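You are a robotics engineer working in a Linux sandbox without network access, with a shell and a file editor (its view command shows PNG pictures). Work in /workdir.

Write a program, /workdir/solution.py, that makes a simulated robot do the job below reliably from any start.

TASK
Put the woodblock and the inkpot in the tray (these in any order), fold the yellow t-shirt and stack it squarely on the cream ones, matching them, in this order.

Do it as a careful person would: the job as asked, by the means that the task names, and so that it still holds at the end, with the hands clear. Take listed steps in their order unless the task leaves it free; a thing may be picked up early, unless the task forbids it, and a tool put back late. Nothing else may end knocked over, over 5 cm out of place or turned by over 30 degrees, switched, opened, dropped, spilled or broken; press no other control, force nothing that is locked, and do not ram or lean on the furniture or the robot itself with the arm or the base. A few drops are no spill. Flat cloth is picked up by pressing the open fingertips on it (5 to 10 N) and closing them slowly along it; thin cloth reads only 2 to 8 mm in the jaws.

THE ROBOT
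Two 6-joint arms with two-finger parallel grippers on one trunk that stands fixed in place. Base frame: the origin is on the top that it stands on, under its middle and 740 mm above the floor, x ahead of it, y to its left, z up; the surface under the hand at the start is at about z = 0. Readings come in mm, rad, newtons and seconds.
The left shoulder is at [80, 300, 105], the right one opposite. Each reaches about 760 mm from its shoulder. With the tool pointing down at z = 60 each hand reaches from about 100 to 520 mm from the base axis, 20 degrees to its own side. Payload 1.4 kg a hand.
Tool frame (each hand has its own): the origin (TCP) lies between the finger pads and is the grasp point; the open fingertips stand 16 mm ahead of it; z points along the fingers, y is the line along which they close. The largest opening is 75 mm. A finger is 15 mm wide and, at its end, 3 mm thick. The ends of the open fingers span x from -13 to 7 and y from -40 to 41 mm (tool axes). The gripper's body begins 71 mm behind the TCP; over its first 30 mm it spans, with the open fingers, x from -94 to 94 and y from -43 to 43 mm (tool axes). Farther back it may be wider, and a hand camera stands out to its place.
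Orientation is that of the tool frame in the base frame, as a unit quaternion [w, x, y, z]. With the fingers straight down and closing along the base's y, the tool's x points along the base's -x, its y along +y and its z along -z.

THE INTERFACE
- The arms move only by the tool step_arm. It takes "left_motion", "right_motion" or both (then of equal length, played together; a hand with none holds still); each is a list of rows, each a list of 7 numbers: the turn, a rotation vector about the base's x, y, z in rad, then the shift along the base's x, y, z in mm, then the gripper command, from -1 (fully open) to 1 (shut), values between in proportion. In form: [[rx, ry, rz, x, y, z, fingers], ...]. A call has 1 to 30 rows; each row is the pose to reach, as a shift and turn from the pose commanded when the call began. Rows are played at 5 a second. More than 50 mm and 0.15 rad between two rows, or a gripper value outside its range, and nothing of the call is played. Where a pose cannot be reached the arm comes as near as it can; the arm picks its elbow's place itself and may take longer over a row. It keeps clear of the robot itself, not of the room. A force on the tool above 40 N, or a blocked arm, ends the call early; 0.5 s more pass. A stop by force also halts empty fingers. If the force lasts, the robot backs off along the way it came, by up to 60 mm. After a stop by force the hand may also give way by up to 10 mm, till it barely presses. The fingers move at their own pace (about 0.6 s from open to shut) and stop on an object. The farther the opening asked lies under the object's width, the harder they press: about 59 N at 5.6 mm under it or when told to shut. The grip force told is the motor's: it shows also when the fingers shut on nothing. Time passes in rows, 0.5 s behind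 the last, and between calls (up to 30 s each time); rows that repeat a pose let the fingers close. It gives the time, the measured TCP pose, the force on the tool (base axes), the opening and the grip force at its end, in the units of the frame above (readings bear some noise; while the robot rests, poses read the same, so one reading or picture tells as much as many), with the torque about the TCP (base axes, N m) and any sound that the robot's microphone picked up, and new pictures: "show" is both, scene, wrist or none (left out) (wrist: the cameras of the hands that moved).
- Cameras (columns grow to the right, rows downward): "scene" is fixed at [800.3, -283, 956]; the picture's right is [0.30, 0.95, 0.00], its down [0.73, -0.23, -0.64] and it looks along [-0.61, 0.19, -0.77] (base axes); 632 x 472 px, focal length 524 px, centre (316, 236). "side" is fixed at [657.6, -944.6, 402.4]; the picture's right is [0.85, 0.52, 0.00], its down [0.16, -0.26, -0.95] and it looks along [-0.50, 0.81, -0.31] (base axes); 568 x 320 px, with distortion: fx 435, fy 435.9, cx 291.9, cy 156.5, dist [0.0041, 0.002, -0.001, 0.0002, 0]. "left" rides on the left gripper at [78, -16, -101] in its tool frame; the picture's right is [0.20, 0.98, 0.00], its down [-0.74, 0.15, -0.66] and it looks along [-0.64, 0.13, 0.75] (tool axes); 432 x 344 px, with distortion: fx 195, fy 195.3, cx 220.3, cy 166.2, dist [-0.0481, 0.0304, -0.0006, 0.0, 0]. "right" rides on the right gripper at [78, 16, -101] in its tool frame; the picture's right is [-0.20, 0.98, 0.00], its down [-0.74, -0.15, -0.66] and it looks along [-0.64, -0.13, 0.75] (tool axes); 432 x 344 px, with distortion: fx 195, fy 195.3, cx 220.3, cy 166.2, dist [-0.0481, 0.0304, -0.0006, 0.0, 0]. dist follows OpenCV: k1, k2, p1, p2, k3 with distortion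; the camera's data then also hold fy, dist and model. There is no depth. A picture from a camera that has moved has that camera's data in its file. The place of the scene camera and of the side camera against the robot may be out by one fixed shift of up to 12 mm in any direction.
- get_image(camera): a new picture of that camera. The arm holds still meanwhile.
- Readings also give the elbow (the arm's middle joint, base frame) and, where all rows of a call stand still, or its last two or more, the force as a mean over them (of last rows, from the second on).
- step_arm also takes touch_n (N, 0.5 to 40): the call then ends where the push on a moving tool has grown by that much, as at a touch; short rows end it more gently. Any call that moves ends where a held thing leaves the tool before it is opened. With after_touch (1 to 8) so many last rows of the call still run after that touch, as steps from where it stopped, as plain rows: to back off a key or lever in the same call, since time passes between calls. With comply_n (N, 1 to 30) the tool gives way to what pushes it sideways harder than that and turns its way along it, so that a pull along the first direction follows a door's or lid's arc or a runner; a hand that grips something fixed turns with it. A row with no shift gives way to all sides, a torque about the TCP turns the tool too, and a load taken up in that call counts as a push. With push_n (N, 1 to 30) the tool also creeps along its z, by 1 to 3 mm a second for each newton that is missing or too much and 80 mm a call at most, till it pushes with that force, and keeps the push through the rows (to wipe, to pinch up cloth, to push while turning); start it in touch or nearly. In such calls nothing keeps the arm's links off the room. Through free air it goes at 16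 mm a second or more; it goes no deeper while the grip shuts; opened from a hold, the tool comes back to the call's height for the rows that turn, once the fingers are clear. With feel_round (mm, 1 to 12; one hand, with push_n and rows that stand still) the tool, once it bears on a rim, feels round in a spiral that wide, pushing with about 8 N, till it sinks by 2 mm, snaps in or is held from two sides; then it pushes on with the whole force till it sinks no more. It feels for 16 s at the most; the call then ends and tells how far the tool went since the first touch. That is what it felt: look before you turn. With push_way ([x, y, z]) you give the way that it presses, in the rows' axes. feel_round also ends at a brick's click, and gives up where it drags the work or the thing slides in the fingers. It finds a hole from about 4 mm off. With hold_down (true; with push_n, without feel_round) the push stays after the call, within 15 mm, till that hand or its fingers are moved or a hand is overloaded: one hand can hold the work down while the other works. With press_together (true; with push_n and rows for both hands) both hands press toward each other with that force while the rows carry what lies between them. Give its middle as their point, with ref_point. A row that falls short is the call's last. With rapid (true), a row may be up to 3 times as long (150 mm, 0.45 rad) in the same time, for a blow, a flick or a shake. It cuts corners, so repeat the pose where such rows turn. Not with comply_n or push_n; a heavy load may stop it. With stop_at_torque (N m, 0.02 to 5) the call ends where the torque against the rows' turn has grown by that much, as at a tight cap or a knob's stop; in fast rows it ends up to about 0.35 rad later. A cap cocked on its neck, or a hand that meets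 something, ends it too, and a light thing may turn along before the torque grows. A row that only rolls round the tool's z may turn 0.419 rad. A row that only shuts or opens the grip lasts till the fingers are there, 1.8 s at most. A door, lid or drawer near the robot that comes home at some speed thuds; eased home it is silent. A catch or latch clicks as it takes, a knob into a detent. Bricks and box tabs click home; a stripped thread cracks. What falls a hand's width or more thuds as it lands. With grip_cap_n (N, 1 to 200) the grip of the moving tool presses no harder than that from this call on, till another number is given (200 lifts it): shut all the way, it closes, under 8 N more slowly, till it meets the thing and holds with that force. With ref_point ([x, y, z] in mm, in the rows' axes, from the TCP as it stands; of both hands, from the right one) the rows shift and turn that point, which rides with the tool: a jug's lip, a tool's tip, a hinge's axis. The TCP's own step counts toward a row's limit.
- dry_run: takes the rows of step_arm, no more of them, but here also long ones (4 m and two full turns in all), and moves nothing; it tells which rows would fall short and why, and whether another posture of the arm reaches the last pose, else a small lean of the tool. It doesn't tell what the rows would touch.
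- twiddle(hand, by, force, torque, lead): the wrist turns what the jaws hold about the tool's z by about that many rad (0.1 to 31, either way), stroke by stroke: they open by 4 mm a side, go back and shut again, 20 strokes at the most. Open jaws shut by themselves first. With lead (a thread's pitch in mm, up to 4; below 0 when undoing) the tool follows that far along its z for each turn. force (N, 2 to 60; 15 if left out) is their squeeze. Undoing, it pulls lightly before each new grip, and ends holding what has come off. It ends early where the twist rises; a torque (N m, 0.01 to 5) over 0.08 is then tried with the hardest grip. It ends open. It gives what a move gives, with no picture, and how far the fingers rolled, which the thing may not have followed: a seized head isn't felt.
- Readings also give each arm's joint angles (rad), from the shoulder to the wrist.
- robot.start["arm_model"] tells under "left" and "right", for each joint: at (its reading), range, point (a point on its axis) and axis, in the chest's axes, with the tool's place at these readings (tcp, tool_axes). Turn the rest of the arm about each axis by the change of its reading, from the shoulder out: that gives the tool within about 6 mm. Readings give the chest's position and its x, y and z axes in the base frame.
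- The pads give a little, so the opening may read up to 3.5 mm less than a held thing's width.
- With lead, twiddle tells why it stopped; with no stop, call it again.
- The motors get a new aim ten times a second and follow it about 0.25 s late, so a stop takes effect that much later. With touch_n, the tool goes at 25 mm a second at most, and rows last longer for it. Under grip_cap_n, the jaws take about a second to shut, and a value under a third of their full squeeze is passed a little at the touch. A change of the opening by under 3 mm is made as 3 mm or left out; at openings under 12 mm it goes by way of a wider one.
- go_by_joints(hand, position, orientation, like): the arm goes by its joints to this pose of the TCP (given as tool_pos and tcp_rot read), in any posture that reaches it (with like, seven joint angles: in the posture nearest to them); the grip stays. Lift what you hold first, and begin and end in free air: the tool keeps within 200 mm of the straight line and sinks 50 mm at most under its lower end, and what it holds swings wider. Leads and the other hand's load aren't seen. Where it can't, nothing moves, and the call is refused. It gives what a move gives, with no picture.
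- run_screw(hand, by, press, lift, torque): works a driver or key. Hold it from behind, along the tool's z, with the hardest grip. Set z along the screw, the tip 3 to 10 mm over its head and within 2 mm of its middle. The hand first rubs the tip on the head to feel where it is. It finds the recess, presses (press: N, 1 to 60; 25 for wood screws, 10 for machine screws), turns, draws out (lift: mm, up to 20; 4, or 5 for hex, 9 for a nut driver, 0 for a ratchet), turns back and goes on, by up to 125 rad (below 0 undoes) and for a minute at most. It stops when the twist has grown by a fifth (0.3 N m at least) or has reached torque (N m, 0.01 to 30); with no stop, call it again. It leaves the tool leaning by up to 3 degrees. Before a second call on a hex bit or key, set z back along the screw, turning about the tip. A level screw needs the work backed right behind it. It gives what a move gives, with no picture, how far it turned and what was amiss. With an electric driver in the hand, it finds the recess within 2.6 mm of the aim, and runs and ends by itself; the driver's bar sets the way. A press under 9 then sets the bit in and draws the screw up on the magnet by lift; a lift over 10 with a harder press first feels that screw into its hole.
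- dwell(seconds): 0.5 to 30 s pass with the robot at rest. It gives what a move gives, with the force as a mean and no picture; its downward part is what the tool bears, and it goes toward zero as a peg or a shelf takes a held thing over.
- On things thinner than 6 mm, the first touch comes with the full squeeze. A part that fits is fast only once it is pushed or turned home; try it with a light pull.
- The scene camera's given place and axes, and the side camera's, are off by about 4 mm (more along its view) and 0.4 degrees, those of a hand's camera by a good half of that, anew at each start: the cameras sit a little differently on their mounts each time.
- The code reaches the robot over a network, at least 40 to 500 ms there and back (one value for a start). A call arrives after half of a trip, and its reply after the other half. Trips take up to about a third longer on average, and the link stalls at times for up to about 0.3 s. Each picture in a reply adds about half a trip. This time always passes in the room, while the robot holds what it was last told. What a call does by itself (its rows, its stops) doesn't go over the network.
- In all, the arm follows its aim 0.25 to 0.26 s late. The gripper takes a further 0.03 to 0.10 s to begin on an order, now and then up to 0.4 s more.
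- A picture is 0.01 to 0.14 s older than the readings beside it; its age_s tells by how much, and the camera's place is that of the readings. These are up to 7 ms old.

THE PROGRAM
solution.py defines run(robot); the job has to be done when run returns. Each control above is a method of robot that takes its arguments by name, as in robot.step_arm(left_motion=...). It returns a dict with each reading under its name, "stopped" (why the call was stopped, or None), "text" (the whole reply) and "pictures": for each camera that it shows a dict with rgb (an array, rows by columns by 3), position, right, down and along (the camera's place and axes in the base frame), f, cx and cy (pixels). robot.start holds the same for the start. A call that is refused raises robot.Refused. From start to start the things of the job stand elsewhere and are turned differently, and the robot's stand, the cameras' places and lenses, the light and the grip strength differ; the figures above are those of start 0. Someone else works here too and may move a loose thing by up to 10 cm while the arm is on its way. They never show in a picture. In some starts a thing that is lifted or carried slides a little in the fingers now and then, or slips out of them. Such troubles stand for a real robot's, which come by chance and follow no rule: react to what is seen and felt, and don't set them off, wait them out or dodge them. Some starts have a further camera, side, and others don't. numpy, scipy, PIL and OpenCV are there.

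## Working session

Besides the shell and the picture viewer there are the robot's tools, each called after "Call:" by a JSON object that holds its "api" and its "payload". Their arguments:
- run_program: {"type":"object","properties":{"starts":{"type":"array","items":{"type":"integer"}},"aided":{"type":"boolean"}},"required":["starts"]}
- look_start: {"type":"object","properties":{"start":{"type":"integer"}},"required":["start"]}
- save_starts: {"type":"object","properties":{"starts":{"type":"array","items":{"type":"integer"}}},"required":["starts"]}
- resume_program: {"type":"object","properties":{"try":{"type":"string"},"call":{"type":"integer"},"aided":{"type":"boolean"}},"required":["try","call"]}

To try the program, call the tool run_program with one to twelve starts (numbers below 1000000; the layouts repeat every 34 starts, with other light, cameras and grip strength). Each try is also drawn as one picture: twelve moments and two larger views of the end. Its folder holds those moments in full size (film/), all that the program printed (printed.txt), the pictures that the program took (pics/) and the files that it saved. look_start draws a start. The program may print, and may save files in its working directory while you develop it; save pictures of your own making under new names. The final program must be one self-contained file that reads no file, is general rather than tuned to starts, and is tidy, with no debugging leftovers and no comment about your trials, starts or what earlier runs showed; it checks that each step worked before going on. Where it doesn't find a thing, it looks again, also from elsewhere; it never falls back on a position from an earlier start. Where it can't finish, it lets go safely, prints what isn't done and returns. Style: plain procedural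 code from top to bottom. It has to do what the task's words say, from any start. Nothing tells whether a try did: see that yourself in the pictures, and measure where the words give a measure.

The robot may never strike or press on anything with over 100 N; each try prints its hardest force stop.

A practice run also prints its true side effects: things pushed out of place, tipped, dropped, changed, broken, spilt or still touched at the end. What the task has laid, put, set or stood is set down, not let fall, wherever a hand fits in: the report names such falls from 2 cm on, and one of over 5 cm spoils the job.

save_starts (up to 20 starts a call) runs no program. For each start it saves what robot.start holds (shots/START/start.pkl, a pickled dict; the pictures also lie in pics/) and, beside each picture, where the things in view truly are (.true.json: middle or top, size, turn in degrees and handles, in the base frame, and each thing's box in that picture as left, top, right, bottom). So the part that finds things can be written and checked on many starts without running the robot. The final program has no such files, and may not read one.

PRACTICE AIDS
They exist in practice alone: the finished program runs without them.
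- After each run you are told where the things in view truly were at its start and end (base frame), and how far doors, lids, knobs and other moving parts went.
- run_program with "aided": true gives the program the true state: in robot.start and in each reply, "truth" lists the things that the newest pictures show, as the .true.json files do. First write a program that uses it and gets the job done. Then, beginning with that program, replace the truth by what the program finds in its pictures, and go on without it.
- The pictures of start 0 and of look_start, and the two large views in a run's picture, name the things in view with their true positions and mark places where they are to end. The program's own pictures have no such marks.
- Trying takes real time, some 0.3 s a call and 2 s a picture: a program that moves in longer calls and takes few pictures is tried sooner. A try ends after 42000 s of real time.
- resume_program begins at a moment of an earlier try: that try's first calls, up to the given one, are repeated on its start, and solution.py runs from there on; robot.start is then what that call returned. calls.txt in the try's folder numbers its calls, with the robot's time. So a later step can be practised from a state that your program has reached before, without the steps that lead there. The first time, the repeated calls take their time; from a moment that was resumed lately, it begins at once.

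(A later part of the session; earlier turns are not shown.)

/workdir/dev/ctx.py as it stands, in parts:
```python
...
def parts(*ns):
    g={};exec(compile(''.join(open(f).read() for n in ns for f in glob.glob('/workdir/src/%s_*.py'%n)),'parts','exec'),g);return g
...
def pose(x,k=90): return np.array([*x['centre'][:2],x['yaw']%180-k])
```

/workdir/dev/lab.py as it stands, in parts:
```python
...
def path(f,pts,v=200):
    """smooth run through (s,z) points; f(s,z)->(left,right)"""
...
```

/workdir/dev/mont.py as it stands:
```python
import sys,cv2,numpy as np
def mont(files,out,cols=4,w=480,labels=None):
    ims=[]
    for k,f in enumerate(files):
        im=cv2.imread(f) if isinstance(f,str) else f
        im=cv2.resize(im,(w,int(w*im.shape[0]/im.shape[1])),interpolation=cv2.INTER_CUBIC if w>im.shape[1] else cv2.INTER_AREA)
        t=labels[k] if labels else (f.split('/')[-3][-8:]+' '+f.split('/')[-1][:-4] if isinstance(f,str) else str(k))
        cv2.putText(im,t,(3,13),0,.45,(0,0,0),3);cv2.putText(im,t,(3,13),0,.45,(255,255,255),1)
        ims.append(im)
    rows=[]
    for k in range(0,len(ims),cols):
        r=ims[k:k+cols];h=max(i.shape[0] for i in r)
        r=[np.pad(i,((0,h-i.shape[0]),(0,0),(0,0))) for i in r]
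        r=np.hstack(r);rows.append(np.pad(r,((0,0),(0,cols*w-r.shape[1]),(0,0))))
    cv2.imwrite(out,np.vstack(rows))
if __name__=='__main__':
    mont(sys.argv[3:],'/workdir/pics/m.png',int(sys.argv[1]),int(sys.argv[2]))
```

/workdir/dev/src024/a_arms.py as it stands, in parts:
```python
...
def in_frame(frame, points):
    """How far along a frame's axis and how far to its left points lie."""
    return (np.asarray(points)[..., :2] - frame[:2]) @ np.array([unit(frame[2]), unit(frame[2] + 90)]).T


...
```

```bash
cd /workdir/dev; cat ctx.py util.py | head -120; cat t59.py | head -40; cat sim.py | head -80; cat b.sh bs.py | head -80
```

```text
"""the program's functions, with the readings of a logged call"""
import sys;sys.path.insert(0,'/workdir/dev');import util,numpy as np,cv2,glob
from mont import mont
def prog(f='/workdir/solution.py'):
    g={};exec(compile(open(f).read(),f,'exec'),g);return g
def parts(*ns):
    g={};exec(compile(''.join(open(f).read() for n in ns for f in glob.glob('/workdir/src/%s_*.py'%n)),'parts','exec'),g);return g
def begin(g,s):
    now=g['now'];now.clear();now.update(s);now['opening']={'left':75.,'right':75.};now['scene']=s['pictures']['scene']
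    if 'table_hues' in g: now['table']={c:g['table_hues'](s['pictures'][c]) for c in('scene','left','right')};now['scene shift']=np.zeros(3)
def pic(run,i,L,n,cam):
    fs=sorted(glob.glob(f'/workdir/runs/{run:03d}_start{i}/pics/*_{cam}.png'));k=sum(cam in e['r']['cams'] for e in L[:n])
    return dict(L[n]['r']['cams'][cam],rgb=cv2.imread(fs[k])[...,::-1].copy())
def at(g,run,i,tag,k=-1):
    """sets now[] to the state after that call; returns the log entry"""
    L=util.log(run,i);idx=tag if isinstance(tag,int) else [n for n,e in enumerate(L) if e['tag']==tag and (e['r']['cams'] or 'left_tool_pos' in e['r'])][k];now=g['now']
    begin(g,dict(L[0]['r'],pictures={c:pic(run,i,L,0,c) for c in L[0]['r']['cams']}))
    for e in L[:idx+1]: now.update({a:b for a,b in e['r'].items() if a!='cams'})
    now['pictures']={c:pic(run,i,L,idx,c) for c in L[idx]['r']['cams']};now['opening']=L[idx].get('opening');now.update(L[idx].get('state',{}));return L[idx]
def pose(x,k=90): return np.array([*x['centre'][:2],x['yaw']%180-k])
import pickle,json,numpy as np,cv2
def proj(p,P):
    d=np.asarray(P,float)-np.array(p['position']);x=d@p['right'];y=d@p['down'];z=d@p['along']
    x,y=x/z,y/z
    if p.get('dist') is not None:
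        k1,k2,p1,p2,k3=p['dist'];r=x*x+y*y;s=1+k1*r+k2*r*r+k3*r**3
        x,y=x*s+2*p1*x*y+p2*(r+2*x*x),y*s+p1*(r+2*y*y)+2*p2*x*y
    return np.stack([p['f']*x+p['cx'],p.get('fy',p['f'])*y+p['cy']],-1)
def start(i): return pickle.load(open(f'/workdir/shots/{i%34}/start.pkl','rb'))
def things(i):
    T={}
    for c in ['side','left','right','scene']:
        for x in json.load(open(f'/workdir/shots/{i%34}/pics/000_{c}.true.json'))['things']:
            n=x['name']
            if n=='tray' and 'top' in x: n='traytop'
            if n.startswith('folded'): n='cream%d'%(x['centre'][2]>30)
            T[n]=x
    return T
def load(f):
    p=json.load(open(f[:-4]+'.json'));p['rgb']=cv2.imread(f)[...,::-1].copy()
    for k in ('position','right','down','along'):p[k]=np.array(p[k])
    return p
import glob
def topview(p,x0=0,x1=620,y0=-800,y1=200,z=3,s=1.):
    X,Y=np.meshgrid(np.arange(x0,x1,s),np.arange(y0,y1,s),indexing='ij')
    uv=proj(p,np.stack([X,Y,z+0*X],-1)).astype(np.float32)
    return cv2.remap(p['rgb'][...,::-1].copy(),uv[...,0],uv[...,1],cv2.INTER_CUBIC)
def log(run,i): return pickle.load(open(f'/workdir/runs/{run:03d}_start{i}/log.pkl','rb'))
def pics(run,i,tag,cam):
    """files of the pictures that camera took in calls with this tag"""
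    L=log(run,i);fs=sorted(glob.glob(f'/workdir/runs/{run:03d}_start{i}/pics/*_{cam}.png'))
    tags=[e['tag'] for e in L if cam in e['r']['cams']]
    return [f for f,t in zip(fs,tags) if t==tag]
def yel(e): return ([x for x in e['r'].get('truth') or [] if x['name'].startswith('yel')] or [None])[0]
def crop(p,P,mm,n=480):
    u=proj(p,P);s=np.dot(np.array(P)-p['position'],p['along'])/p['f'];k=n/(mm/s)
    return cv2.warpAffine(p['rgb'][...,::-1].copy(),np.array([[k,0,n/2-k*u[0]],[0,k,n/2-k*u[1]]]),(n,n),flags=cv2.INTER_CUBIC)
"""where the collar ends up across the packet"""
import sys;sys.path.insert(0,'/workdir/dev')
from ctx import *
np.set_printoptions(precision=0,suppress=True,linewidth=220,legacy='1.25')
g=parts('a','b','c','e');globals().update({k:v for k,v in g.items() if k[0]!='_'});rows=[]
for d in sorted(x for r in sys.argv[1:] for x in glob.glob('/workdir/runs/0%s_start*'%r)):
    run=int(d.split('/')[-1][:3]);i=int(d.split('start')[-1]);L=util.log(run,i);N=lambda k:[x for e in L for x in e.get('notes',[]) if x[0]==k]
    def tips(n):
        for e in L[:n+1]: now.update({k:v for k,v in e['r'].items() if k!='cams'})
        return {h:tip_of(h) for h in HANDS}
    def pile(n): return pose([x for e in L[:n+1] for x in e['r'].get('truth') or [] if x['name'].startswith('folded') and x['centre'][2]>30][-1])
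    H=[n for n,e in enumerate(L) if e['tag']=='halve.carry' and 'left_tool_pos' in e['r']]
    k=[n for n,e in enumerate(L) if n>H[-1] and e['tag'].startswith(('halved_length','take_side')) and util.yel(e)][0];P=pile(k);nk=in_frame(P,util.yel(L[k])['neck']);col=N('lengths')[0][2]
    f=[n for n,e in enumerate(L) if e['tag']=='fold_sides.carry' and 'left_tool_pos' in e['r']];t=tips(f[0]-1);q=tips(f[-1]);S={x[1]:x[2] for x in N('sight')};E=N('end')[0];O=N('outline')[0]
    dr=S['right'][1]-S['left'][1] if len(S)==2 else 0
    k=[n for n,e in enumerate(L) if e['tag'].startswith('flaws') and util.yel(e)][0];y=util.yel(L[k]);c=in_frame(pile(k),y['corners']);near=c[c[:,0]<0][:,1];far=c[c[:,0]>0][:,1]
    rows.append([run,i,dr,nk[1],in_frame(P,col)[1],in_frame(P,t['right'])[1],in_frame(P,t['left'])[1],in_frame(P,q['right'])[1],in_frame(P,q['left'])[1],E[3][1],near.min(),near.max(),far.min(),far.max(),in_frame(pile(k),y['centre'])[1],O[1][1],O[2][1],E[3][0],O[1][0],O[2][0]])
R=np.array(rows);print(*['%5s'%x for x in 'run i droop neck est pickR pickL endR endL NECK nearR nearL farR farL mid seenR seenL nAlng seen0 seen1'.split()])
for r in R[R[:,0]==R[-1,0]]: print(*['%5.0f'%x for x in r])
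for run in np.unique(R[:,0]):
    Q=R[(R[:,0]==run)&~np.isin(R[:,1],(281,330,333,337,349))];print(*['%5.0f'%x for x in Q.mean(0)]);print(*['%5.0f'%x for x in Q.std(0)])
"""stand-in robot: kinematics, lag, the local cloth and flat-shaded pictures"""
import sys,os,pickle,json,time,numpy as np,cv2
sys.path.insert(0,'/workdir/dev')
import util,kin,lab,cloth
from lab import HANDS as LH,A3,tick,boxtris,X,V,at
from kin import Rot,Rz
HS=('left','right')
np.set_printoptions(precision=1,suppress=True,linewidth=200,legacy='1.25');COLS=int(os.environ.get('COLS',8))
CLOTH=not os.environ.get('NOCLOTH')
class Sim:
    class Refused(Exception): pass
    def __init__(s,i,g):
        s.g=g;s.s0=util.start(i);s.T=util.things(i);s.t=0;s.n=0;s.i=i;s.ims=[];s.dragged=False;s.held={};s.worst={}
        s.c={h:(np.array(s.s0[h+'_tool_pos']),Rot.from_quat(np.roll(s.s0[h+'_tcp_rot'],-1)).as_matrix(),75.) for h in HS}
        b=s.T['stock board'];p=s.T['cream1'];s.front=480 if b['centre'][0]<310 else 530 if b['centre'][0]<355 else 580
        cloth.material(*[(15,.5,.6),(13,.8,.4),(17,.4,.8)][int(os.environ.get('MAT',0))])
        lab.world(s.front,(*p['centre'][:2],p['yaw']-90));s.err=np.random.RandomState(i).randn(3)*[6,6,2]
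        cloth.flat(np.array(s.T['yellow t-shirt']['centre'][:2])-[100,0],0);c=X[:,:2].mean(0);X[:,:2]=c+(X[:,:2]-c)*.5
        for h in LH.values(): h['at']=[]
        s.start=s.rep(['scene','left','right'])
    def balls(s,h): p,R,_=s.c[h];return s.g['arm_shape'](h,p+16*R[:,2],R)[1]
    def picture(s,name):
        c={k:v for k,v in s.s0['pictures'][name].items() if k!='rgb'};H,W=s.s0['pictures'][name]['rgb'].shape[:2]
        if name in HS:
            p,R,_=s.c[name];p0=np.array(s.s0[name+'_tool_pos']);R0=Rot.from_quat(np.roll(s.s0[name+'_tcp_rot'],-1)).as_matrix();M=R@R0.T
            c.update(position=p+M@(c['position']-p0),**{k:M@c[k] for k in('right','down','along')})
        c['dist']=None;t=dict(c);t['position']=c['position']+(s.err if name=='scene' else 0)
        def project(A): d=A-t['position'];z=d@t['along'];return np.c_[util.proj(t,A),np.where(z>5,1/np.maximum(z,1),-1)]
        B=[]
        for n,col in(('stock board',(205,170,120)),('cream1',(235,230,215)),('cream0',(235,230,215)),('tray',(70,100,160)),('inkpot',(50,110,75)),('woodblock',(205,165,115))):
            x=s.T[n];B+=[boxtris(np.array(x['centre']),np.array([20.3,5.5,20]),a,col) for a in range(0,180,30)] if n=='inkpot' else [boxtris(np.array(x['centre']),np.array(x['size'])/2,x['yaw'],col)]
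        im,m,z=cloth.draw(project,t['position'],W,H,(np.vstack([b[0] for b in B]),np.vstack([b[1] for b in B])))
        v,u=np.mgrid[:H,:W];ray=((u-t['cx'])/t['f'])[...,None]*t['right']+((v-t['cy'])/t.get('fy',t['f']))[...,None]*t['down']+t['along']
        P=t['position']+ray*(t['position'][2]/np.maximum(-ray[...,2],1e-3))[...,None];im[~m]=np.where((P[...,0]<s.front)[...,None],(132,142,126),(110,75,50))[~m]
        for h in HS:
            if h==name: continue
            for b,r in zip(s.balls(h),s.g['RADII']):
                q=project(b[None])[0]
                if q[2]>0: im[((u-q[0])**2+(v-q[1])**2<(r*t['f']*q[2])**2)&(z<q[2])]=(55,55,58)
        c['rgb']=np.clip(im,0,255).astype(np.uint8);return c
    def rep(s,cams=(),text=''):
        r=dict(time_s=s.t,stopped=None,text=text,pictures={c:s.picture(c) for c in cams})
        for h,(p,R,w) in s.c.items():
            r[h+'_tool_pos']=list(p);r[h+'_tcp_rot']=list(np.roll(Rot.from_matrix(R).as_quat(),1));r[h+'_force']=[0,0,0];r[h+'_mean force']=[0,0,0]
            r[h+'_grip_width']=max(w,min(s.T[s.held[h][0]]['size'][:2])-2 if h in s.held else (4.2 if 'side' in str(s.g.get('TAG')) else 2.6) if LH[h[0]]['at'] or not(CLOTH and s.dragged) else 0)
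        y=s.T['yellow t-shirt']
        if s.dragged:
            rect=cv2.boxPoints(cv2.minAreaRect(X[:,:2].astype(np.float32)))
            y=dict(name=y['name'],centre=X[:,:3].mean(0).tolist(),own_corners=[at(*a).round().tolist() for a in((440,-166),(440,166),(165,205),(165,-205))],neck=((at(0,60)+at(0,-60)+at(12,0))/3).tolist(),top_z=float(X[:,2].max()),corners=[[*map(float,q),0] for q in rect])
        r['truth']=[x for n,x in s.T.items() if n!='yellow t-shirt']+[y]
        if 'scene' in cams or 'side' in cams: tg=s.g.get('TAG',[s.n])[0];hang=any(H['at'] for H in LH.values());lab.shot('',('x' if 'sides' in tg else 'y') if hang else 't',520);s.ims.append((tg,lab.IMS[-1] if 'scene' in cams and s.dragged else None))
        return r
    def get_image(s,camera): s.t+=.3;return s.rep([camera])
    def dry_run(s,**k): return s.rep()
    def grab(s,h,p,R,w):
        z0=p[2]+16*R[2,2];c0=p+16*R[:,2];H=LH[h[0]];J=[];ex=R[:,0]*[1,1,0];ex/=np.linalg.norm(ex);ey=R[:,1];up=A3(0,0,1)
        for x in(-6,5):
            for k in(-1,0,1):
                c=c0+x*ex+k*w/2*ey;hs=cloth.hits(c);n=len(hs)
                for j,(z,t,wt) in enumerate(hs):
                    cur=A3(c[0],c[1],z);m=n-1-j;q1=c0+x*ex+(k*(1.6+2.2*m)*ey+(1.5+2*m)*up if k else (w/2-1+2.2*m)*up);qp=c+(1.2+2.1*m)*up
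                    a=[t,wt,R.T@(cur-p),cur];H['at'].append(a);J.append((a,a[2].copy(),R.T@(q1-p),R.T@(qp-p),k))
        return J
    def step_arm(s,left_motion=None,right_motion=None,rapid=False,push_n=None,show='none',**kw):
        s.n+=1;M={h:m for h,m in zip(HS,(left_motion,right_motion)) if m};n=len(left_motion or right_motion);text='';tag=s.g.get('TAG',[s.n])[0]
        assert all(len(m)==n for m in M.values()) and 1<=n<=30 and not(rapid and push_n)
        seq={}
        for h,m in M.items():
            p0,R0,w0=s.c[h];seq[h]=[s.c[h]];k=3 if rapid else 1
            for row in m:
                p=p0+row[3:6];R=Rot.from_rotvec(row[:3]).as_matrix()@R0;lp,lR,_=seq[h][-1]
                assert np.linalg.norm(p-lp)<=50*k and Rot.from_matrix(R@lR.T).magnitude()<=.15*k and abs(row[6])<=1,(h,tag,np.linalg.norm(p-lp),Rot.from_matrix(R@lR.T).magnitude(),row[6])
                q,mg=kin.ik(h,p,R)
                if mg<0: s.worst[tag,h,'unreach']=min(s.worst.get((tag,h,'unreach'),0),round(mg,2))
                dq=np.abs(q-kin.ik(h,lp,lR)[0]).max()
                if dq>.62: s.worst[tag,h,'jump']=max(s.worst.get((tag,h,'jump'),0),round(dq,2))
                seq[h].append((p,R,37.5*(1-row[6])))
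        for k in range(1,n+1):
            for h in M: s.c[h]=seq[h][k]
            d=s.g['gap'](s.balls('left'),s.g['RADII'],s.balls('right'),s.g['RADII'])
#!/bin/bash
# b.sh "[dict(),...]" nseeds
cd /workdir/dev; python3 t15.py 0 "$1" $2 & python3 t15.py 1 "$1" $2; wait
[ -n "$SHOW" ] && python3 -c "
import cv2,numpy as np
cv2.imwrite('/workdir/pics/m.png',np.vstack([cv2.imread('/tmp/o%d.png'%k) for k in (0,1)]))"
true
"""summary of bench.txt; bs.py [last n settings] [keys]"""
import sys,numpy as np
R={}
for l in open('/workdir/dev/bench.txt'): kw,s,o=eval(l);R.setdefault(repr(kw),{})[s]=o
n=int(sys.argv[1]) if len(sys.argv)>1 else 99;keys=sys.argv[2].split() if len(sys.argv)>2 else None
for kw,r in list(R.items())[-n:]:
    o=list(r.values());print(kw.replace("'","").replace(': ','='),'n',len(o));print('    ',' '.join('%s %.0f~%.0f'%(k,np.mean([x[k] for x in o]),np.std([x[k] for x in o])) for k in o[0] if not keys or k in keys))
```

```bash
cd /workdir/dev; cat > t70.py <<'E'
"""halved length, true hem and the end, per try"""
import sys;sys.path.insert(0,'/workdir/dev')
from ctx import *
np.set_printoptions(precision=0,suppress=True,linewidth=220,legacy='1.25')
g=parts('a','b','c','e');globals().update({k:v for k,v in g.items() if k[0]!='_'});rows=[]
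for d in sorted(x for r in sys.argv[1:] for x in glob.glob('/workdir/runs/0%s_start*'%r)):
    run=int(d.split('/')[-1][:3]);i=int(d.split('start')[-1]);L=util.log(run,i);N=lambda k:[x for e in L for x in e.get('notes',[]) if x[0]==k]
    def pile(n): return pose([x for e in L[:n+1] for x in e['r'].get('truth') or [] if x['name'].startswith('folded') and x['centre'][2]>30][-1])
    H=[n for n,e in enumerate(L) if e['tag']=='halve.carry' and 'left_tool_pos' in e['r']]
    k=[n for n,e in enumerate(L) if n>H[-1] and e['tag'].startswith(('halved_length','take_side')) and util.yel(e)][0];P=pile(k);y=util.yel(L[k]);nk=in_frame(P,y['neck'])
    oc=in_frame(P,y['own_corners']);c=in_frame(P,y['corners']);ls=N('lengths')[0][1];O=N('outline')[0];E=N('end')[0]
    print(run,i,'%2d'%(i%34),'len',np.array(ls),'neck',nk,'hem',oc[0],oc[1],'ext',np.array([c[:,0].min(),c[:,0].max()]),'| seen',O[1],O[2],O[2]-O[1],'true',E[1],E[2],'cam',np.array(L[0]['r']['cams']['scene']['position']))
E
python3 t70.py 20 21 22 23; cat t15.py | head -90
```

```text
20 273  1 len [210. 226. 226. 226. 226.] neck [-107.  -41.] hem [ -36. -114.] [-70.  95.] ext [-89. 101.] | seen [-105.  -96.] [113.  88.] [218. 184.] true [-110.  -85.] [110.  85.] cam [ 193. -591.  909.]
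20 274  2 len [214. 228. 236. 240.  nan] neck [-111.  -51.] hem [ -60. -152.] [-60. 103.] ext [-78. 102.] | seen [-112. -103.] [124.  78.] [236. 180.] true [-109. -100.] [117.  84.] cam [ -56. -630.  933.]
20 278  6 len [242. 222. 216. 218. 216.] neck [-112.  -44.] hem [ -53. -160.] [-86.  94.] ext [-87.  99.] | seen [ -95. -110.] [109.  77.] [204. 187.] true [ -93. -105.] [110.  91.] cam [ 962. -385.  678.]
20 280  8 len [230. 226. 216. 218. 220.] neck [-114.  -48.] hem [ -56. -109.] [-66. 112.] ext [-77.  90.] | seen [-105.  -96.] [111.  85.] [217. 181.] true [-104.  -82.] [110.  82.] cam [975. 192. 903.]
20 281  9 len [204. 234. 248. 258. 258.] neck [16. 18.] hem [ 33. -77.] [64. 93.] ext [-91. 113.] | seen [ -87. -118.] [143.  95.] [230. 213.] true [ -93. -110.] [145.  92.] cam [-129. -559.  963.]
20 282 10 len [230. 242. 232. 226. 220.] neck [-111.  -51.] hem [ -68. -120.] [-41. 107.] ext [-91.  88.] | seen [-97. -99.] [116.  87.] [213. 186.] true [ -91. -109.] [113.  80.] cam [1272.  610.  959.]
20 283 11 len [200. 214. 218. 224. 230.] neck [-105.  -49.] hem [-87. -96.] [-27. 108.] ext [-91. 105.] | seen [-104.  -90.] [120.  80.] [224. 170.] true [-110.  -84.] [121.  72.] cam [682. 487. 832.]
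20 288 16 len [246. 234. 224. 226. 220.] neck [-118.  -52.] hem [ -41. -156.] [-58. 103.] ext [-97.  97.] | seen [-105.  -95.] [108.  90.] [213. 186.] true [-112.  -89.] [108.  88.] cam [ 934. -352.  810.]
20 291 19 len [224. 228. 228. 228. 228.] neck [-112.  -45.] hem [-90. -94.] [-23. 107.] ext [-90.  82.] | seen [-93. -86.] [142.  95.] [235. 181.] true [-85. -80.] [120. 100.] cam [1133. -867. 1380.]
20 292 20 len [246. 232. 232. 234. 232.] neck [-105.  -47.] hem [ -50. -192.] [-65.  94.] ext [-66. 110.] | seen [-106.  -87.] [108.  84.] [213. 170.] true [-100.  -91.] [117.  87.] cam [ 974. -276.  706.]
20 298 26 len [226. 226. 220. 218. 214.] neck [-103.  -53.] hem [ -38. -129.] [-69.  95.] ext [-94.  83.] | seen [ -96. -102.] [112. 100.] [208. 202.] true [-107.  -89.] [116.  97.] cam [ 880. -316.  789.]
20 301 29 len [204. 220. 240. 240. 238.] neck [-113.  -48.] hem [ -61. -123.] [-36.  95.] ext [-70. 116.] | seen [-111.  -98.] [128.  96.] [238. 193.] true [-112. -103.] [123.  80.] cam [475. 907. 762.]
21 309  3 len [242. 234. 236.] neck [-109.  -42.] hem [ -15. -151.] [-55.  72.] ext [-66. 110.] | seen [-110.  -83.] [112.  93.] [222. 176.] true [-112.  -88.] [118.  94.] cam [ 702. -431.  914.]
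21 311  5 len [226. 230. 230.] neck [-119.  -44.] hem [ -75. -145.] [-61.  95.] ext [-82. 101.] | seen [-105.  -86.] [116.  84.] [221. 169.] true [-104.  -78.] [120.  84.] cam [ 891. -440.  691.]
21 313  7 len [218. 218. 218.] neck [-113.  -40.] hem [ -61. -126.] [-77.  97.] ext [-90.  90.] | seen [-99. -90.] [113. 102.] [212. 192.] true [-107.  -81.] [118. 103.] cam [1070. -217. 1177.]
21 315  9 len [226. 226. 228.] neck [-99. -49.] hem [ -60. -113.] [-55.  94.] ext [-86. 101.] | seen [-110.  -90.] [111.  95.] [220. 185.] true [-97. -82.] [118.  90.] cam [ 786. -422.  838.]
21 319 13 len [216. 220. 218.] neck [-105.  -49.] hem [ -66. -124.] [-63. 113.] ext [-95.  64.] | seen [-96. -97.] [124.  99.] [220. 196.] true [-107.  -90.] [118. 101.] cam [-14. 677. 747.]
21 320 14 len [228. 228. 224.] neck [-120.  -40.] hem [ -31. -159.] [-69.  96.] ext [-92. 101.] | seen [-120.  -87.] [97. 99.] [217. 186.] true [-125.  -86.] [105. 102.] cam [ 724. -535.  839.]
21 323 17 len [216. 220. 220.] neck [-113.  -42.] hem [ -51. -134.] [-78.  87.] ext [-95.  86.] | seen [-117.  -82.] [97. 94.] [214. 176.] true [-107.  -89.] [99. 93.] cam [ 676. -476.  901.]
21 327 21 len [242. 248. 248.] neck [-107.  -42.] hem [ -51. -163.] [-60.  98.] ext [-80. 105.] | seen [-123.  -99.] [114. 100.] [237. 199.] true [-106. -104.] [113.  76.] cam [ -54. -916. 1192.]
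21 328 22 len [238. 234. 234.] neck [-116.  -40.] hem [ -70. -135.] [-51.  93.] ext [-82. 112.] | seen [-109.  -97.] [103.  96.] [211. 193.] true [-121.  -88.] [112.  93.] cam [ 758. -461.  878.]
21 329 23 len [212. 216. 216.] neck [-123.  -53.] hem [ -39. -113.] [-69.  98.] ext [-89.  86.] | seen [-122.  -86.] [101.  93.] [224. 179.] true [-117.  -78.] [96. 93.] cam [ 444. -677.  824.]
21 330 24 len [224. 226. 226.] neck [-99. -38.] hem [ -55. -121.] [-61. 101.] ext [-66.  94.] | seen [-96. -73.] [162. 107.] [258. 180.] true [-91. -79.] [167.  95.] cam [ 576. 1277. 1112.]
21 339 33 len [216. 214. 210.] neck [-123.  -45.] hem [   3. -143.] [-97.  84.] ext [-97.  91.] | seen [-103.  -81.] [107.  89.] [210. 170.] true [-113.  -79.] [112.  89.] cam [1189. -439.  986.]
22 306  0 len [236. 236. 236.] neck [-109.  -53.] hem [ -12. -157.] [-53. 104.] ext [-84. 110.] | seen [-122.  -79.] [118.  93.] [240. 172.] true [-120.  -77.] [116.  91.] cam [ 746. -474.  926.]
22 310  4 len [232. 226. 222.] neck [-92. -34.] hem [ -71. -153.] [-63.  95.] ext [-95.  93.] | seen [-116.  -96.] [124.  97.] [240. 193.] true [-101.  -94.] [112.  84.] cam [1012. -418. 1172.]
22 318 12 len [228. 230. 230.] neck [-107.  -38.] hem [ -36. -128.] [-63.  96.] ext [-70. 104.] | seen [-107.  -95.] [118.  89.] [225. 184.] true [-107.  -89.] [118.  91.] cam [ 904. -530.  670.]
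22 321 15 len [228. 232. 234.] neck [-114.  -47.] hem [ -43. -119.] [-49.  93.] ext [-77. 108.] | seen [-103.  -87.] [117.  97.] [220. 185.] true [-100.  -90.] [115.  82.] cam [  732. -1072.   804.]
22 324 18 len [230. 230. 230.] neck [-113.  -48.] hem [ -32. -177.] [-51.  76.] ext [-82.  90.] | seen [-113.  -97.] [125. 114.] [238. 211.] true [-106.  -91.] [105. 103.] cam [ 109. -777.  813.]
22 331 25 len [220. 220. 220.] neck [-114.  -49.] hem [ -59. -132.] [-62.  96.] ext [-85.  85.] | seen [-110.  -86.] [100.  95.] [210. 181.] true [-108.  -88.] [106.  91.] cam [ 878. -316.  818.]
22 333 27 len [230. 230. 230.] neck [-103.  -60.] hem [ -69. -106.] [-24.  90.] ext [-88. 107.] | seen [-98. -99.] [181.  85.] [280. 184.] true [-99. -81.] [175.  83.] cam [1031. -125.  630.]
22 334 28 len [212. 212. 212.] neck [-117.  -50.] hem [ -76. -133.] [-70. 109.] ext [-98.  89.] | seen [-116. -111.] [103. 100.] [219. 211.] true [-102. -108.] [109.  99.] cam [ 961. -601. 1128.]
22 336 30 len [234. 234. 232.] neck [-110.  -40.] hem [ -52. -162.] [-73.  96.] ext [-81. 101.] | seen [-108.  -94.] [121.  94.] [229. 187.] true [-100.  -95.] [117.  90.] cam [ 742. -308.  934.]
22 337 31 len [252. 256. 254.] neck [-100.  -71.] hem [ -79. -113.] [-16.  93.] ext [-52. 122.] | seen [ -91. -126.] [146.  70.] [237. 196.] true [ -73. -120.] [148.  62.] cam [ 955. -359.  652.]
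22 338 32 len [234. 230. 224.] neck [-90. -49.] hem [ -68. -168.] [-47.  88.] ext [-84. 108.] | seen [-94. -93.] [119. 102.] [214. 195.] true [-81. -90.] [124. 102.] cam [1035. -805.  920.]
22 361 21 len [238. 240. 242.] neck [-95. -60.] hem [ -45. -192.] [-42.  57.] ext [-70. 102.] | seen [-121.  -93.] [105.  97.] [226. 190.] true [-115. -100.] [107.  78.] cam [-132. -592.  955.]
23 344  4 len [242. 248. 248.] neck [-101.  -37.] hem [ -86. -127.] [-49.  93.] ext [-69. 118.] | seen [-104.  -98.] [118.  92.] [222. 190.] true [-99. -93.] [109.  87.] cam [ 620. -631.  898.]
23 347  7 len [228. 230. 230.] neck [-104.  -37.] hem [   7. -114.] [-63.  80.] ext [-75. 111.] | seen [-107.  -85.] [107. 103.] [214. 188.] true [-112.  -76.] [114. 101.] cam [ 944. -329.  770.]
23 349  9 len [222. 220. 218.] neck [-94. -37.] hem [ -73. -164.] [-55.  81.] ext [-88.  82.] | seen [-111.  -99.] [103. 108.] [215. 207.] true [-120.  -93.] [ 86. 145.] cam [ 823. -268.  858.]
23 350 10 len [216. 218. 216.] neck [-114.  -49.] hem [ -77. -113.] [-48.  94.] ext [-97.  78.] | seen [-118.  -87.] [100. 101.] [218. 188.] true [-115.  -83.] [105.  97.] cam [406. 821. 897.]
23 351 11 len [252. 244. 246.] neck [-112.  -35.] hem [   6. -169.] [-51.  69.] ext [-89. 119.] | seen [-113.  -95.] [120.  96.] [233. 191.] true [-116.  -76.] [120.  97.] cam [662. 982. 861.]
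23 353 13 len [230. 230. 228.] neck [-118.  -47.] hem [ -83. -127.] [-54. 102.] ext [-96.  84.] | seen [-119. -102.] [115.  96.] [234. 198.] true [-104.  -90.] [104.  97.] cam [   1. -736.  830.]
23 359 19 len [232. 230. 230.] neck [-114.  -37.] hem [ -41. -118.] [-72.  91.] ext [-81.  99.] | seen [-112. -106.] [120. 104.] [232. 210.] true [-116.  -89.] [110.  97.] cam [770. 758. 737.]
23 362 22 len [218. 220. 224.] neck [-117.  -46.] hem [ -21. -126.] [-97.  96.] ext [-97.  87.] | seen [-115.  -92.] [104.  93.] [219. 185.] true [-117.  -84.] [97. 66.] cam [ -33. -654.  914.]
23 364 24 len [248. 240. 250.] neck [-114.  -45.] hem [ -35. -172.] [-58.  96.] ext [-82. 113.] | seen [-130.  -90.] [135.  97.] [265. 188.] true [-117.  -83.] [121.  84.] cam [-124. -764.  747.]
23 367 27 len [252. 250. 248.] neck [-107.  -49.] hem [ -20. -151.] [-43.  72.] ext [-79. 120.] | seen [-111.  -85.] [124.  93.] [235. 178.] true [-115.  -70.] [118.  93.] cam [ 810. -310.  885.]
23 369 29 len [232. 228. 224.] neck [-107.  -40.] hem [ -43. -119.] [-49.  54.] ext [-99.  98.] | seen [-103.  -99.] [115. 101.] [218. 200.] true [-101.  -79.] [114.  91.] cam [805. 544. 915.]
23 371 31 len [230. 232. 232.] neck [-104.  -42.] hem [ -52. -126.] [-68.  95.] ext [-87.  93.] | seen [-113.  -97.] [105.  95.] [218. 192.] true [-108.  -86.] [110.  97.] cam [ 874. -373.  762.]
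"""bench with the program's own paths and real-like errors. t15.py half-of-seeds "[dict(),...]" nseeds"""
from lab import *
import sys,os,pickle
from t7 import run,grab
MAT=[(10,.5,.6),(9,.6,.6),(11,.4,.8),(10,.8,.4)];px,py=400,0
EA,EB=[0,25,40,54,67,100,140],[13,12,8,0,10,29,45]
D=dict(vl=102,vr=102,sh=45,sag=0,sway=68,hem=45,turn=265,zt=175,late=0,z1=362,taut=4,out=None,
       END=70,FAR=116,TOUCH=32,TWIST=16,zf=162,FL=95,fr=79,fl=27,jaws=60,tilt2=50,side=1,sag2=0,noise=1,z2=295,taut2=5,pat=0,st=None,curl=0)
def hrun(f,pts,v): run(f,pts,v)
def trial(seed,show=False,**kw):
    p=type('P',(),D|kw);rg=np.random.RandomState(seed);material(*MAT[seed%4]);e=lambda s:rg.randn()*s*p.noise;sd=p.side
    x=px-124;y=py-sd*p.sh;world(2000,(-900,0,0));flat((x,y),0);wait(.2)
    v=[p.vl+e(6),p.vr+e(6)];u=[np.interp(a,EA,EB)+6+e(3) for a in v];grab((x+u[0],y+v[0],-25),(x+u[1],y-v[1],25),28)
    half=(v[0]+v[1]-p.vl-p.vr)/2;pl,pr=p.vl+half+p.taut,p.vr+half+p.taut;bl,br=[np.interp(a,EA,EB)+5 for a in(p.vl+half,p.vr+half)];sag=p.sag+e(5);dy=e(4);dz=e(4)
    def F(s,z,t,w,k):
        # z: height of the neck's points above the pile + 48; w: share of `below` that is vertical; k: share of sag and lag
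        c=np.cos(np.radians(t*0))
        return [(x+s+(1-w)*b-k*p.late*lt,y+dy+a,48+z-w*b-k*sg+w*dz) for a,b,sg,lt in((pl,bl,sag,sd<0),(-pr,br,0,sd>0))]+[(0,-t,0)]
    top=48;st=p.hem+5 if p.st is None else p.st
    hrun(F,[(0,-48,0,0,0),(10,60,15,.3,0),(110,390,60,1,.5),(110,top+420,p.sway,1,1),(st,top+415,p.sway,1,1)],300);world(2000,(px,py,0))
    for _ in range(15*p.curl): V[:,0]+=np.clip((abs(UV[:,1])-100)/60,-.25,1)*260*(UV[:,0]>60)*(abs(UV[:,1])<170);tick()
    wait(1.1+p.curl)
    o={};hc=[at(400,-130),at(400,130),at(420,0)];o.update(hu_r=hc[0][0]-x-st,hu_l=hc[1][0]-x-st,hu_m=hc[2][0]-x-st,hv=(hc[1][1]-hc[0][1])/2,hz=hc[0][2]-hc[1][2])
    if show: shot('hang','o',560)
    out=p.out or [(p.hem+20,top+p.z1,p.sway,1,1),(p.turn,top+p.zt,42,1,.3)]
    hrun(F,[(st,top+415,p.sway,1,1)]+out,200);wait(.7)
    if show: shot('turn','y',480)
    a=out[-1];hrun(F,[a,(a[0]-10,a[1]-6,40,1,.3),(18,28,0,0,0)],200);wait(.4);hrun(F,[(18,28,0,0,0),(0,8,0,0,0)],100);wait(.4);let()
    if show: shot('half','ty',480)
    fold=[X[abs(UV[:,1]-k)<12,0].max()-x for k in(-95,0,95)];hem=[at(428,k)[0]-x for k in(-95,0,95)]
    o.update(f_r=fold[0],f_m=fold[1],f_l=fold[2],h_r=hem[0],h_m=hem[1],h_l=hem[2],hw=np.ptp(X[UV[:,0]>380,1]),htop=X[:,2].max()-48)
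    if kw.get('only'): return o
    yc=y+dy+sd*p.FL;xf=X[abs(X[:,1]-yc)<8,0].max()-p.fl+e(4);xn=X[(abs(X[:,1]-yc)<8)&(X[:,2]>45),0].min()+p.fr-27+e(4);ya,yb=yc+e(4),yc+e(4)
    grab((xf,ya,0),(xn,yb,0),p.jaws);m=(xf+p.fl+xn-p.fr)/2;sag=p.sag2+e(5);dz=e(4)
    def G(s,z,t,k,w=1): return [(xx+w*(px-m+tt),py+sd*(s+k*lt)+(1-w)*(yy-yc),48+z-k*sg+k*dz) for xx,yy,tt,lt,sg in((xf,ya,p.taut2,p.TWIST,sag),(xn,yb,-p.taut2,0,0))]+[(0,-t,0)]
    y0=sd*(yc-py);t=p.tilt2*0
    hrun(G,[(y0,0,0,0,0),(y0-20,100,0,0,0),(y0-50,300,t,0,0),(p.TOUCH+15,345,t,1,1)],250);wait(1.5)
    if show: shot('hang2','y',450)
    out=kw.get('out2') or [(p.TOUCH,p.z2,t,1,1),(-p.FAR,p.zf,t,.5,1)]
    hrun(G,[(p.TOUCH+15,345,t,1,1)]+out,200);wait(.7);a=out[-1]
    hrun(G,[a,(a[0]+5,a[1]-8,t,.5,1),(p.END-10,28,0,0,1)],200);wait(.4);hrun(G,[(p.END-10,28,0,0,1),(p.END,12,0,0,1)],100);wait(.4);let();wait(.3)
    if show: shot('%d'%seed,'tx',330)
    j=judge((px,py));j['near'],j['far']=(j['y1'],-j['y0']) if sd>0 else (-j['y0'],j['y1']);del j['y0'],j['y1'],j['steep'];return o|j
if __name__=='__main__':
    k=int(sys.argv[1]);n=int(sys.argv[3]);show=int(os.environ.get('SHOW',0))
    for kw in eval(sys.argv[2]):
        for seed in range(k,n,2):
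            o=trial(seed,seed<show,**kw)
            with open('/workdir/dev/bench.txt','a') as f: f.write(repr((kw,seed,{a:round(float(b),1) for a,b in o.items()}))+'\n')
    if IMS: done(5,'/tmp/o%d.png'%k)
```

```bash
cd /workdir/dev; cat t56.py | head -30; python3 t56.py 20 21 22 23 2>&1 | cut -c1-200; cat lab.py | head -70; grep -n "def run\|def grab" -A14 t7.py | head -50
```

```text
"""side grips: widths at the pinches and in the hang, and the packet's far end"""
import sys;sys.path.insert(0,'/workdir/dev')
from ctx import *
np.set_printoptions(precision=0,suppress=True,linewidth=220,legacy='1.25')
g=parts('a','b','c','e');globals().update({k:v for k,v in g.items() if k[0]!='_'})
for d in sorted(x for r in sys.argv[1:] for x in glob.glob('/workdir/runs/0%s_start*'%r)):
    run=int(d.split('/')[-1][:3]);i=int(d.split('start')[-1]);L=util.log(run,i)
    P=[e for e in L if e['tag']=='take_side.pinch' and e['args'].get('push_n')]
    F=[e for e in L if e['tag']=='fold_sides.carry' and 'left_tool_pos' in e['r']]
    E=[x for e in L for x in e.get('notes',[]) if x[0]=='end']
    if not F or not E: print(run,i);continue
    w=lambda h:([e['r'][h+'_grip_width'] for e in P if h+'_motion' in e['args']],[e['r'][h+'_grip_width'] for e in F[::3]])
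    T=[x for e in L for x in e['r'].get('truth') or [] if x['name'].startswith('folded') and x['centre'][2]>30][-1];y=[util.yel(e) for e in L if util.yel(e)][-1]
    print(run,i,i%34,'L',*w('left'),'R',*w('right'),E[0][1],E[0][2],'hem',in_frame(pose(T),y['own_corners'])[:2,0])
20 273 1 L [7.5] [7.0, 7.0] R [6.5] [6.1, 4.8] [-110.  -85.] [110.  85.] hem [-89. -59.]
20 274 2 L [7.2] [6.1, 6.1] R [7.0] [6.7, 6.4] [-109. -100.] [117.  84.] hem [-62. -48.]
20 278 6 L [5.9] [4.4, 4.4] R [7.8] [7.0, 4.8] [ -93. -105.] [110.  91.] hem [-64. -76.]
20 280 8 L [5.6] [5.2, 5.4] R [5.4] [5.0, 5.0] [-104.  -82.] [110.  82.] hem [-63. -33.]
20 281 9 L [8.2] [6.8, 7.0] R [5.7] [3.4, 3.1] [ -93. -110.] [145.  92.] hem [108. 101.]
20 282 10 L [6.7] [5.9, 5.9] R [7.0] [4.2, 4.2] [ -91. -109.] [113.  80.] hem [-60. -25.]
20 283 11 L [6.2] [4.2, 4.0] R [6.6] [5.9, 3.7] [-110.  -84.] [121.  72.] hem [-95. -13.]
20 288 16 L [4.8] [3.9, 3.9] R [6.2] [5.1, 4.8] [-112.  -89.] [108.  88.] hem [-71. -54.]
20 291 19 L [6.5] [4.9, 4.9] R [3.4, 3.4, 5.3] [4.9, 3.4] [-85. -80.] [120. 100.] hem [-58.  44.]
20 292 20 L [5.8] [5.3, 5.3] R [3.1, 3.4, 6.0] [3.8, 3.8] [-100.  -91.] [117.  87.] hem [-37. -53.]
20 298 26 L [8.2] [7.8, 7.8] R [6.2] [4.8, 4.5] [-107.  -89.] [116.  97.] hem [-76. -52.]
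20 301 29 L [7.0] [4.5, 4.5] R [6.6] [4.2, 4.2] [-112. -103.] [123.  80.] hem [-27. -12.]
21 309 3 L [4.9] [4.8, 4.8] R [6.3] [4.9, 4.8] [-112.  -88.] [118.  94.] hem [-57. -60.]
21 311 5 L [4.2] [3.9, 3.8] R [5.3] [4.9, 4.9] [-104.  -78.] [120.  84.] hem [-39. -30.]
21 313 7 L [6.6] [6.2, 6.2] R [2.7, 6.6] [6.2, 4.7] [-107.  -81.] [118. 103.] hem [-59. -36.]
21 315 9 L [5.9] [5.5, 5.6] R [3.2, 6.2] [4.0, 3.9] [-97. -82.] [118.  90.] hem [-79. -42.]
21 319 13 L [7.2] [6.6, 6.5] R [7.0] [6.5, 6.2] [-107.  -90.] [118. 101.] hem [-75. -57.]
21 320 14 L [3.4] [3.3, 3.3] R [5.1] [4.8, 4.7] [-125.  -86.] [105. 102.] hem [-68. -59.]
21 323 17 L [5.4] [3.4, 3.4] R [7.0] [6.2, 6.0] [-107.  -89.] [99. 93.] hem [-98. -68.]
21 327 21 L [5.5] [5.1, 4.9] R [6.2] [4.9, 4.8] [-106. -104.] [113.  76.] hem [-71. -54.]
21 328 22 L [3.7] [3.4, 3.4] R [5.4] [5.3, 5.3] [-121.  -88.] [112.  93.] hem [-78. -49.]
21 329 23 L [5.9] [5.7, 5.7] R [6.5] [6.2, 6.2] [-117.  -78.] [96. 93.] hem [-102.  -62.]
21 330 24 L [4.5] [4.2, 4.2] R [3.1, 5.9] [3.4, 3.4] [-91. -79.] [167.  95.] hem [ 46. 110.]
21 339 33 L [5.8] [3.8, 3.8] R [4.9] [4.9, 4.6] [-113.  -79.] [112.  89.] hem [-29. -73.]
22 306 0 L [7.0] [6.5, 6.5] R [7.3] [7.0, 6.8] [-120.  -77.] [116.  91.] hem [-66. -48.]
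22 310 4 L [6.5] [5.8, 6.1] R [3.7, 4.8] [4.4, 4.4] [-101.  -94.] [112.  84.] hem [-68. -57.]
22 318 12 L [4.0] [3.9, 3.9] R [5.5] [5.2, 5.2] [-107.  -89.] [118.  91.] hem [-63. -41.]
22 321 15 L [5.0] [5.0, 5.0] R [6.5] [6.1, 6.1] [-100.  -90.] [115.  82.] hem [-69. -42.]
22 324 18 L [7.4] [7.0, 6.8] R [6.0] [5.5, 5.4] [-106.  -91.] [105. 103.] hem [-51. -36.]
22 331 25 L [6.0] [3.8, 3.8] R [6.2] [4.9, 4.7] [-108.  -88.] [106.  91.] hem [-98. -55.]
22 333 27 L [4.4] [4.2, 4.2] R [2.9, 5.9] [3.5, 3.5] [-99. -81.] [175.  83.] hem [ 71. 101.]
22 334 28 L [6.7] [4.2, 4.2] R [7.3] [6.4, 6.2] [-102. -108.] [109.  99.] hem [-94. -43.]
22 336 30 L [5.9] [3.7, 3.7] R [4.2] [4.0, 3.9] [-100.  -95.] [117.  90.] hem [-60. -42.]
22 337 31 L [1.8, 5.0] [5.0, 5.0] R [5.6] [5.2, 3.6] [ -73. -120.] [148.  62.] hem [-19.  34.]
22 338 32 L [7.3] [7.0, 7.0] R [7.8] [7.0, 6.5] [-81. -90.] [124. 102.] hem [-44. -44.]
22 361 21 L [7.2] [6.7, 6.7] R [7.0] [6.5, 6.5] [-115. -100.] [107.  78.] hem [-86. -39.]
23 344 4 L [2.9, 4.8] [4.6, 4.6] R [5.9] [5.5, 3.5] [-99. -93.] [109.  87.] hem [-83. -65.]
23 347 7 L [4.4] [4.1, 4.1] R [5.4] [5.1, 5.1] [-112.  -76.] [114. 101.] hem [-45. -37.]
23 349 9 L [6.9] [6.3, 6.1] R [13.3] [6.5, 6.1] [-120.  -93.] [ 86. 145.] hem [-101.  -56.]
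23 350 10 L [4.2] [4.0, 3.9] R [3.5, 6.5] [6.2, 6.1] [-115.  -83.] [105.  97.] hem [-108.  -48.]
23 351 11 L [4.7] [4.5, 4.5] R [4.5] [4.4, 4.2] [-116.  -76.] [120.  97.] hem [-22. -38.]
23 353 13 L [5.7] [5.4, 5.5] R [4.0] [3.8, 3.7] [-104.  -90.] [104.  97.] hem [-86. -24.]
23 359 19 L [5.2] [5.0, 5.0] R [4.0] [3.9, 3.8] [-116.  -89.] [110.  97.] hem [-41. -48.]
23 362 22 L [7.0] [6.1, 6.1] R [5.0] [4.7, 4.3] [-117.  -84.] [97. 66.] hem [-66. -85.]
23 364 24 L [4.1] [4.1, 4.1] R [6.7] [3.8, 3.8] [-117.  -83.] [121.  84.] hem [-38. -48.]
23 367 27 L [3.4] [3.1, 3.1] R [7.2] [4.4, 4.3] [-115.  -70.] [118.  93.] hem [-23. -25.]
23 369 29 L [7.5] [7.2, 7.2] R [7.5] [6.6, 6.4] [-101.  -79.] [114.  91.] hem [-70. -63.]
23 371 31 L [6.8] [4.6, 4.6] R [6.8] [6.5, 4.6] [-108.  -86.] [110.  97.] hem [-95. -56.]
"""strategy bench: two point-like hands on the local shirt"""
from cloth import *
import cloth
from mont import mont
from scipy.spatial.transform import Rotation as Rot
from kin import *
A3=lambda *a:np.array(a,float)
def tool(yaw,tilt=0): return Rz(np.radians(yaw))@Ry(-np.radians(tilt))@DOWN
HANDS={h:dict(p=A3(0,0,900),R=DOWN,at=[]) for h in 'lr'};IMS=[];LAB=[];EXTRA=[None]
def boxtris(c,h,yaw,col):
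    v=np.array([[x,y,z] for x in(-1,1) for y in(-1,1) for z in(-1,1)])*h@Rz(np.radians(yaw)).T+c
    f=[(1,3,7,5,1),(0,1,3,2,.7),(4,5,7,6,.8),(0,1,5,4,.6),(2,3,7,6,.75)]
    return np.array([v[[q[0],q[k],q[k+1]]] for q in f for k in(1,2)]),np.array([np.array(col)*q[4] for q in f for k in(1,2)])
def world(front=530,pile=(380,30,0)):
    B=[((front-1000,0,-50),(1000,2000,50),0,15,F[0]),((pile[0],pile[1],22),(114,94,26),pile[2],8,F[1])]
    boxes(B);t=[boxtris(B[0][0],B[0][1],0,(120,150,125)),boxtris(B[1][0],B[1][1],B[1][3-1],(235,230,220))];EXTRA[0]=(np.vstack([x[0] for x in t]),np.vstack([x[1] for x in t]))
def tick():
    k=0
    for H in HANDS.values():
        for t,w,q,cur in H['at']:
            new=H['p']+H['R']@q;AT[k]=4*t;AW[k]=[*w,1/(w@w)];AP[k,:3]=cur;AV[k,:3]=(new-cur)/50;cur[:]=new;k+=1
    K[2]=k;advance(5)
def wait(s):
    for _ in range(round(s*30)): tick()
def go(l=None,r=None,v=250,dl=None,dr=None):
    """straight moves; dl, dr: rotation vectors (deg)"""
    G={h:(HANDS[h]['p'].copy(),HANDS[h]['R'],A3(*p),np.radians(d if d is not None else [0,0,0])) for h,p,d in(('l',l,dl),('r',r,dr)) if p is not None}
    n=int(max(np.linalg.norm(g[2]-g[0]) for g in G.values())/v*30)+3;s=0
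    ts=np.convolve(np.r_[np.zeros(4),np.arange(1,n+1)/n,np.ones(4)],np.ones(5)/5,'valid')
    for s in ts:
        for h,(p0,R0,p1,d) in G.items(): HANDS[h]['p']=p0+(p1-p0)*s;HANDS[h]['R']=Rot.from_rotvec(d*s).as_matrix()@R0
        tick()
def pinch(l=None,r=None,w=45,layers=99):
    """l, r: (x, y, heading of closing line)"""
    J=[]
    for h,a in(('l',l),('r',r)):
        if a is None: continue
        R=tool(a[2]-90);p=A3(a[0],a[1],0);hs=hits(p);z0=hs[-1][0]-1 if hs else 0;p[2]=z0+16;HANDS[h].update(p=p,R=R,at=[])
        for x in(-6,5):
            for s in(-1,0,1):
                c=p+R@[x,s*w/2,0];hs=hits(c)[:layers];n=len(hs)
                for k,(z,t,wt) in enumerate(hs):
                    cur=A3(c[0],c[1],z);q0=R.T@(cur-p);m=n-1-k
                    q1=A3(x,s*(1.6+2.2*m),16-1.5-2*m) if s else A3(x,0,16-w/2+1-2.2*m)
                    HANDS[h]['at'].append([t,wt,q0.copy(),cur]);J.append((HANDS[h]['at'][-1],q0,q1,A3(x,s*w/2,16-1.2-2.1*m),s))
    for u in np.arange(1,7)/6:
        for a,q0,q1,qp,s in J: a[2][:]=q0+(qp-q0)*u
        tick()
    for u in np.arange(1,25)/24:
        for a,q0,q1,qp,s in J: a[2][:]=qp+(q1-qp)*(u if s else np.sqrt(1-(1-u)**2))
        tick()
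def let(hs='lr'):
    for h in hs: HANDS[h]['at']=[]
    wait(.8)
def shot(tag,kind='t',mm=650):
    c=(X[:,:3].min(0)+X[:,:3].max(0))/2
    for k in kind: IMS.append(view(c,*{'t':((0,0,-1),(-1,0,0)),'o':((-1,.6,-.55),(0,0,1)),'b':((1,-.5,-.4),(0,0,1)),'x':((-1,0,-.12),(0,0,1)),'y':((0,1,-.12),(0,0,1)),'n':((1,0,-.12),(0,0,1))}[k],mm=mm,n=320,extra=EXTRA[0]));LAB.append(tag)
def done(cols=6,out='/workdir/pics/m.png'): mont(IMS,out,cols,320,LAB)
def at(u,v): return X[near(u,v),:3].astype(float)
def save(f): np.save(f,X)
def load(f): X[:]=np.load(f);V[:]=0
def height(c,yaw=0,n=200):
    """height map (2 mm cells, rows along the axis) and the u,v,face seen there"""
    R=Rz(np.radians(yaw))
    def project(A): A=(A-[c[0],c[1],0])@R;return np.stack([n/2+A[:,1]/2,n/2+A[:,0]/2,(A[:,2]+1000)/1000],1)
    _,m,z=draw(project,A3(c[0],c[1],5000),n,n);t=IB[:n*n].reshape(n,n,4)[...,2].astype(int)*m
    return np.where(m,z*1000-1000,0),m,UVT[t]
def judge(c,yaw=0,z0=48):
    z,m,uv=height(c,yaw);r,k=np.nonzero(m);x,y=(r-100)*2.,(k-100)*2.;inner=cv2.erode(m.astype(np.uint8),np.ones((15,15)))>0
    g=np.hypot(*np.gradient(z,2));A=(X[:,:3]-[c[0],c[1],0])@Rz(np.radians(yaw));nk=(A[near(0,60)]+A[near(0,-60)])/2
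5:def run(f,pts,v=220):
6-    """f(*pt)->(tip left, tip right, rotvec deg)"""
7-    pts=np.array(pts,float);d=np.r_[0,np.cumsum(np.linalg.norm(np.diff(pts,axis=0),axis=1)+1e-3)];n=int(d[-1]/v*30)+1
8-    Q=np.stack([np.interp(np.r_[np.zeros(5),np.linspace(0,d[-1],n),np.full(5,d[-1])],d,pts[:,k]) for k in range(pts.shape[1])],1)
9-    Q=np.stack([np.convolve(Q[:,k],np.ones(6)/6,'valid') for k in range(Q.shape[1])],1)
10-    for q in Q:
11-        o=f(*q)
12-        for k,h in enumerate('lr'):
13-            H=HANDS[h];H['R']=Rot.from_rotvec(np.radians(o[2])).as_matrix()@H['R0'];H['p']=A3(*o[k])-16*H['R'][:,2]
14-        tick()
15:def grab(l,r,w):
16-    pinch(l,r,w=w)
17-    for H in HANDS.values(): H['R0']=H['R']
18-def half(v=135,sh=-40,s0=20,far=262,zf=182,end=44,sp=220,ins=8):
19-    f='/tmp/H%d_%d_%d.npy'%(mi,v,ins);x=px-114;u=np.interp(v,[56,142,246],[0,42,122])+ins
20-    world(2000,(-900,0,0));flat((x,py+sh),0);wait(.3);grab((x+u,py+sh+v,0),(x+u,py+sh-v,0),32)
21-    F=lambda s,z,t:((x+s,py+sh+v+3,z),(x+s,py+sh-v-3,z),(0,-t,0))
22-    run(F,[(u,0,0),(200,300,30),(150,480,55),(s0-30,480,55)],350);world(2000,(px,py,0));wait(1.2);shot('hang','b',520)
23-    z0=48+440-u-14
24-    run(F,[(s0-30,480,55),(s0-15,z0+10,55),(s0,z0-5,55),(far,48+zf,30),(far,45+zf,30),(end+12,48+22,0),(end,48+8,0)],sp);let();wait(.3);shot('half','t',480)
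25-    hem=[at(440,k)[0]-x for k in(-160,-88,0,88,160)];print('  hem',np.round(hem),'neck',round(at(0,56)[0]-x),'fold',round(X[:,0].max()-x),'top',round(X[:,2].max()-48))
26-def sides(sn=66,sf=27,v=88,w=45,pts=None,sp=200,sd=1):
27-    x0,x1=at(0,56)[0],X[abs(X[:,1]-py)<60,0].max();yc=(at(0,56)[1]+at(0,-56)[1])/2+sd*v;m=(x0+x1)/2
28-    grab((x1-sf,yc,90),(x0+sn,yc,90),w);xf,xn=x1-sf-m+px,x0+sn-m+px
29-    F=lambda s,z,t=0:((xf+2,py+sd*s,48+z),(xn-2,py+sd*s,48+z),(0,-t,0));y0=sd*(yc-py)
```

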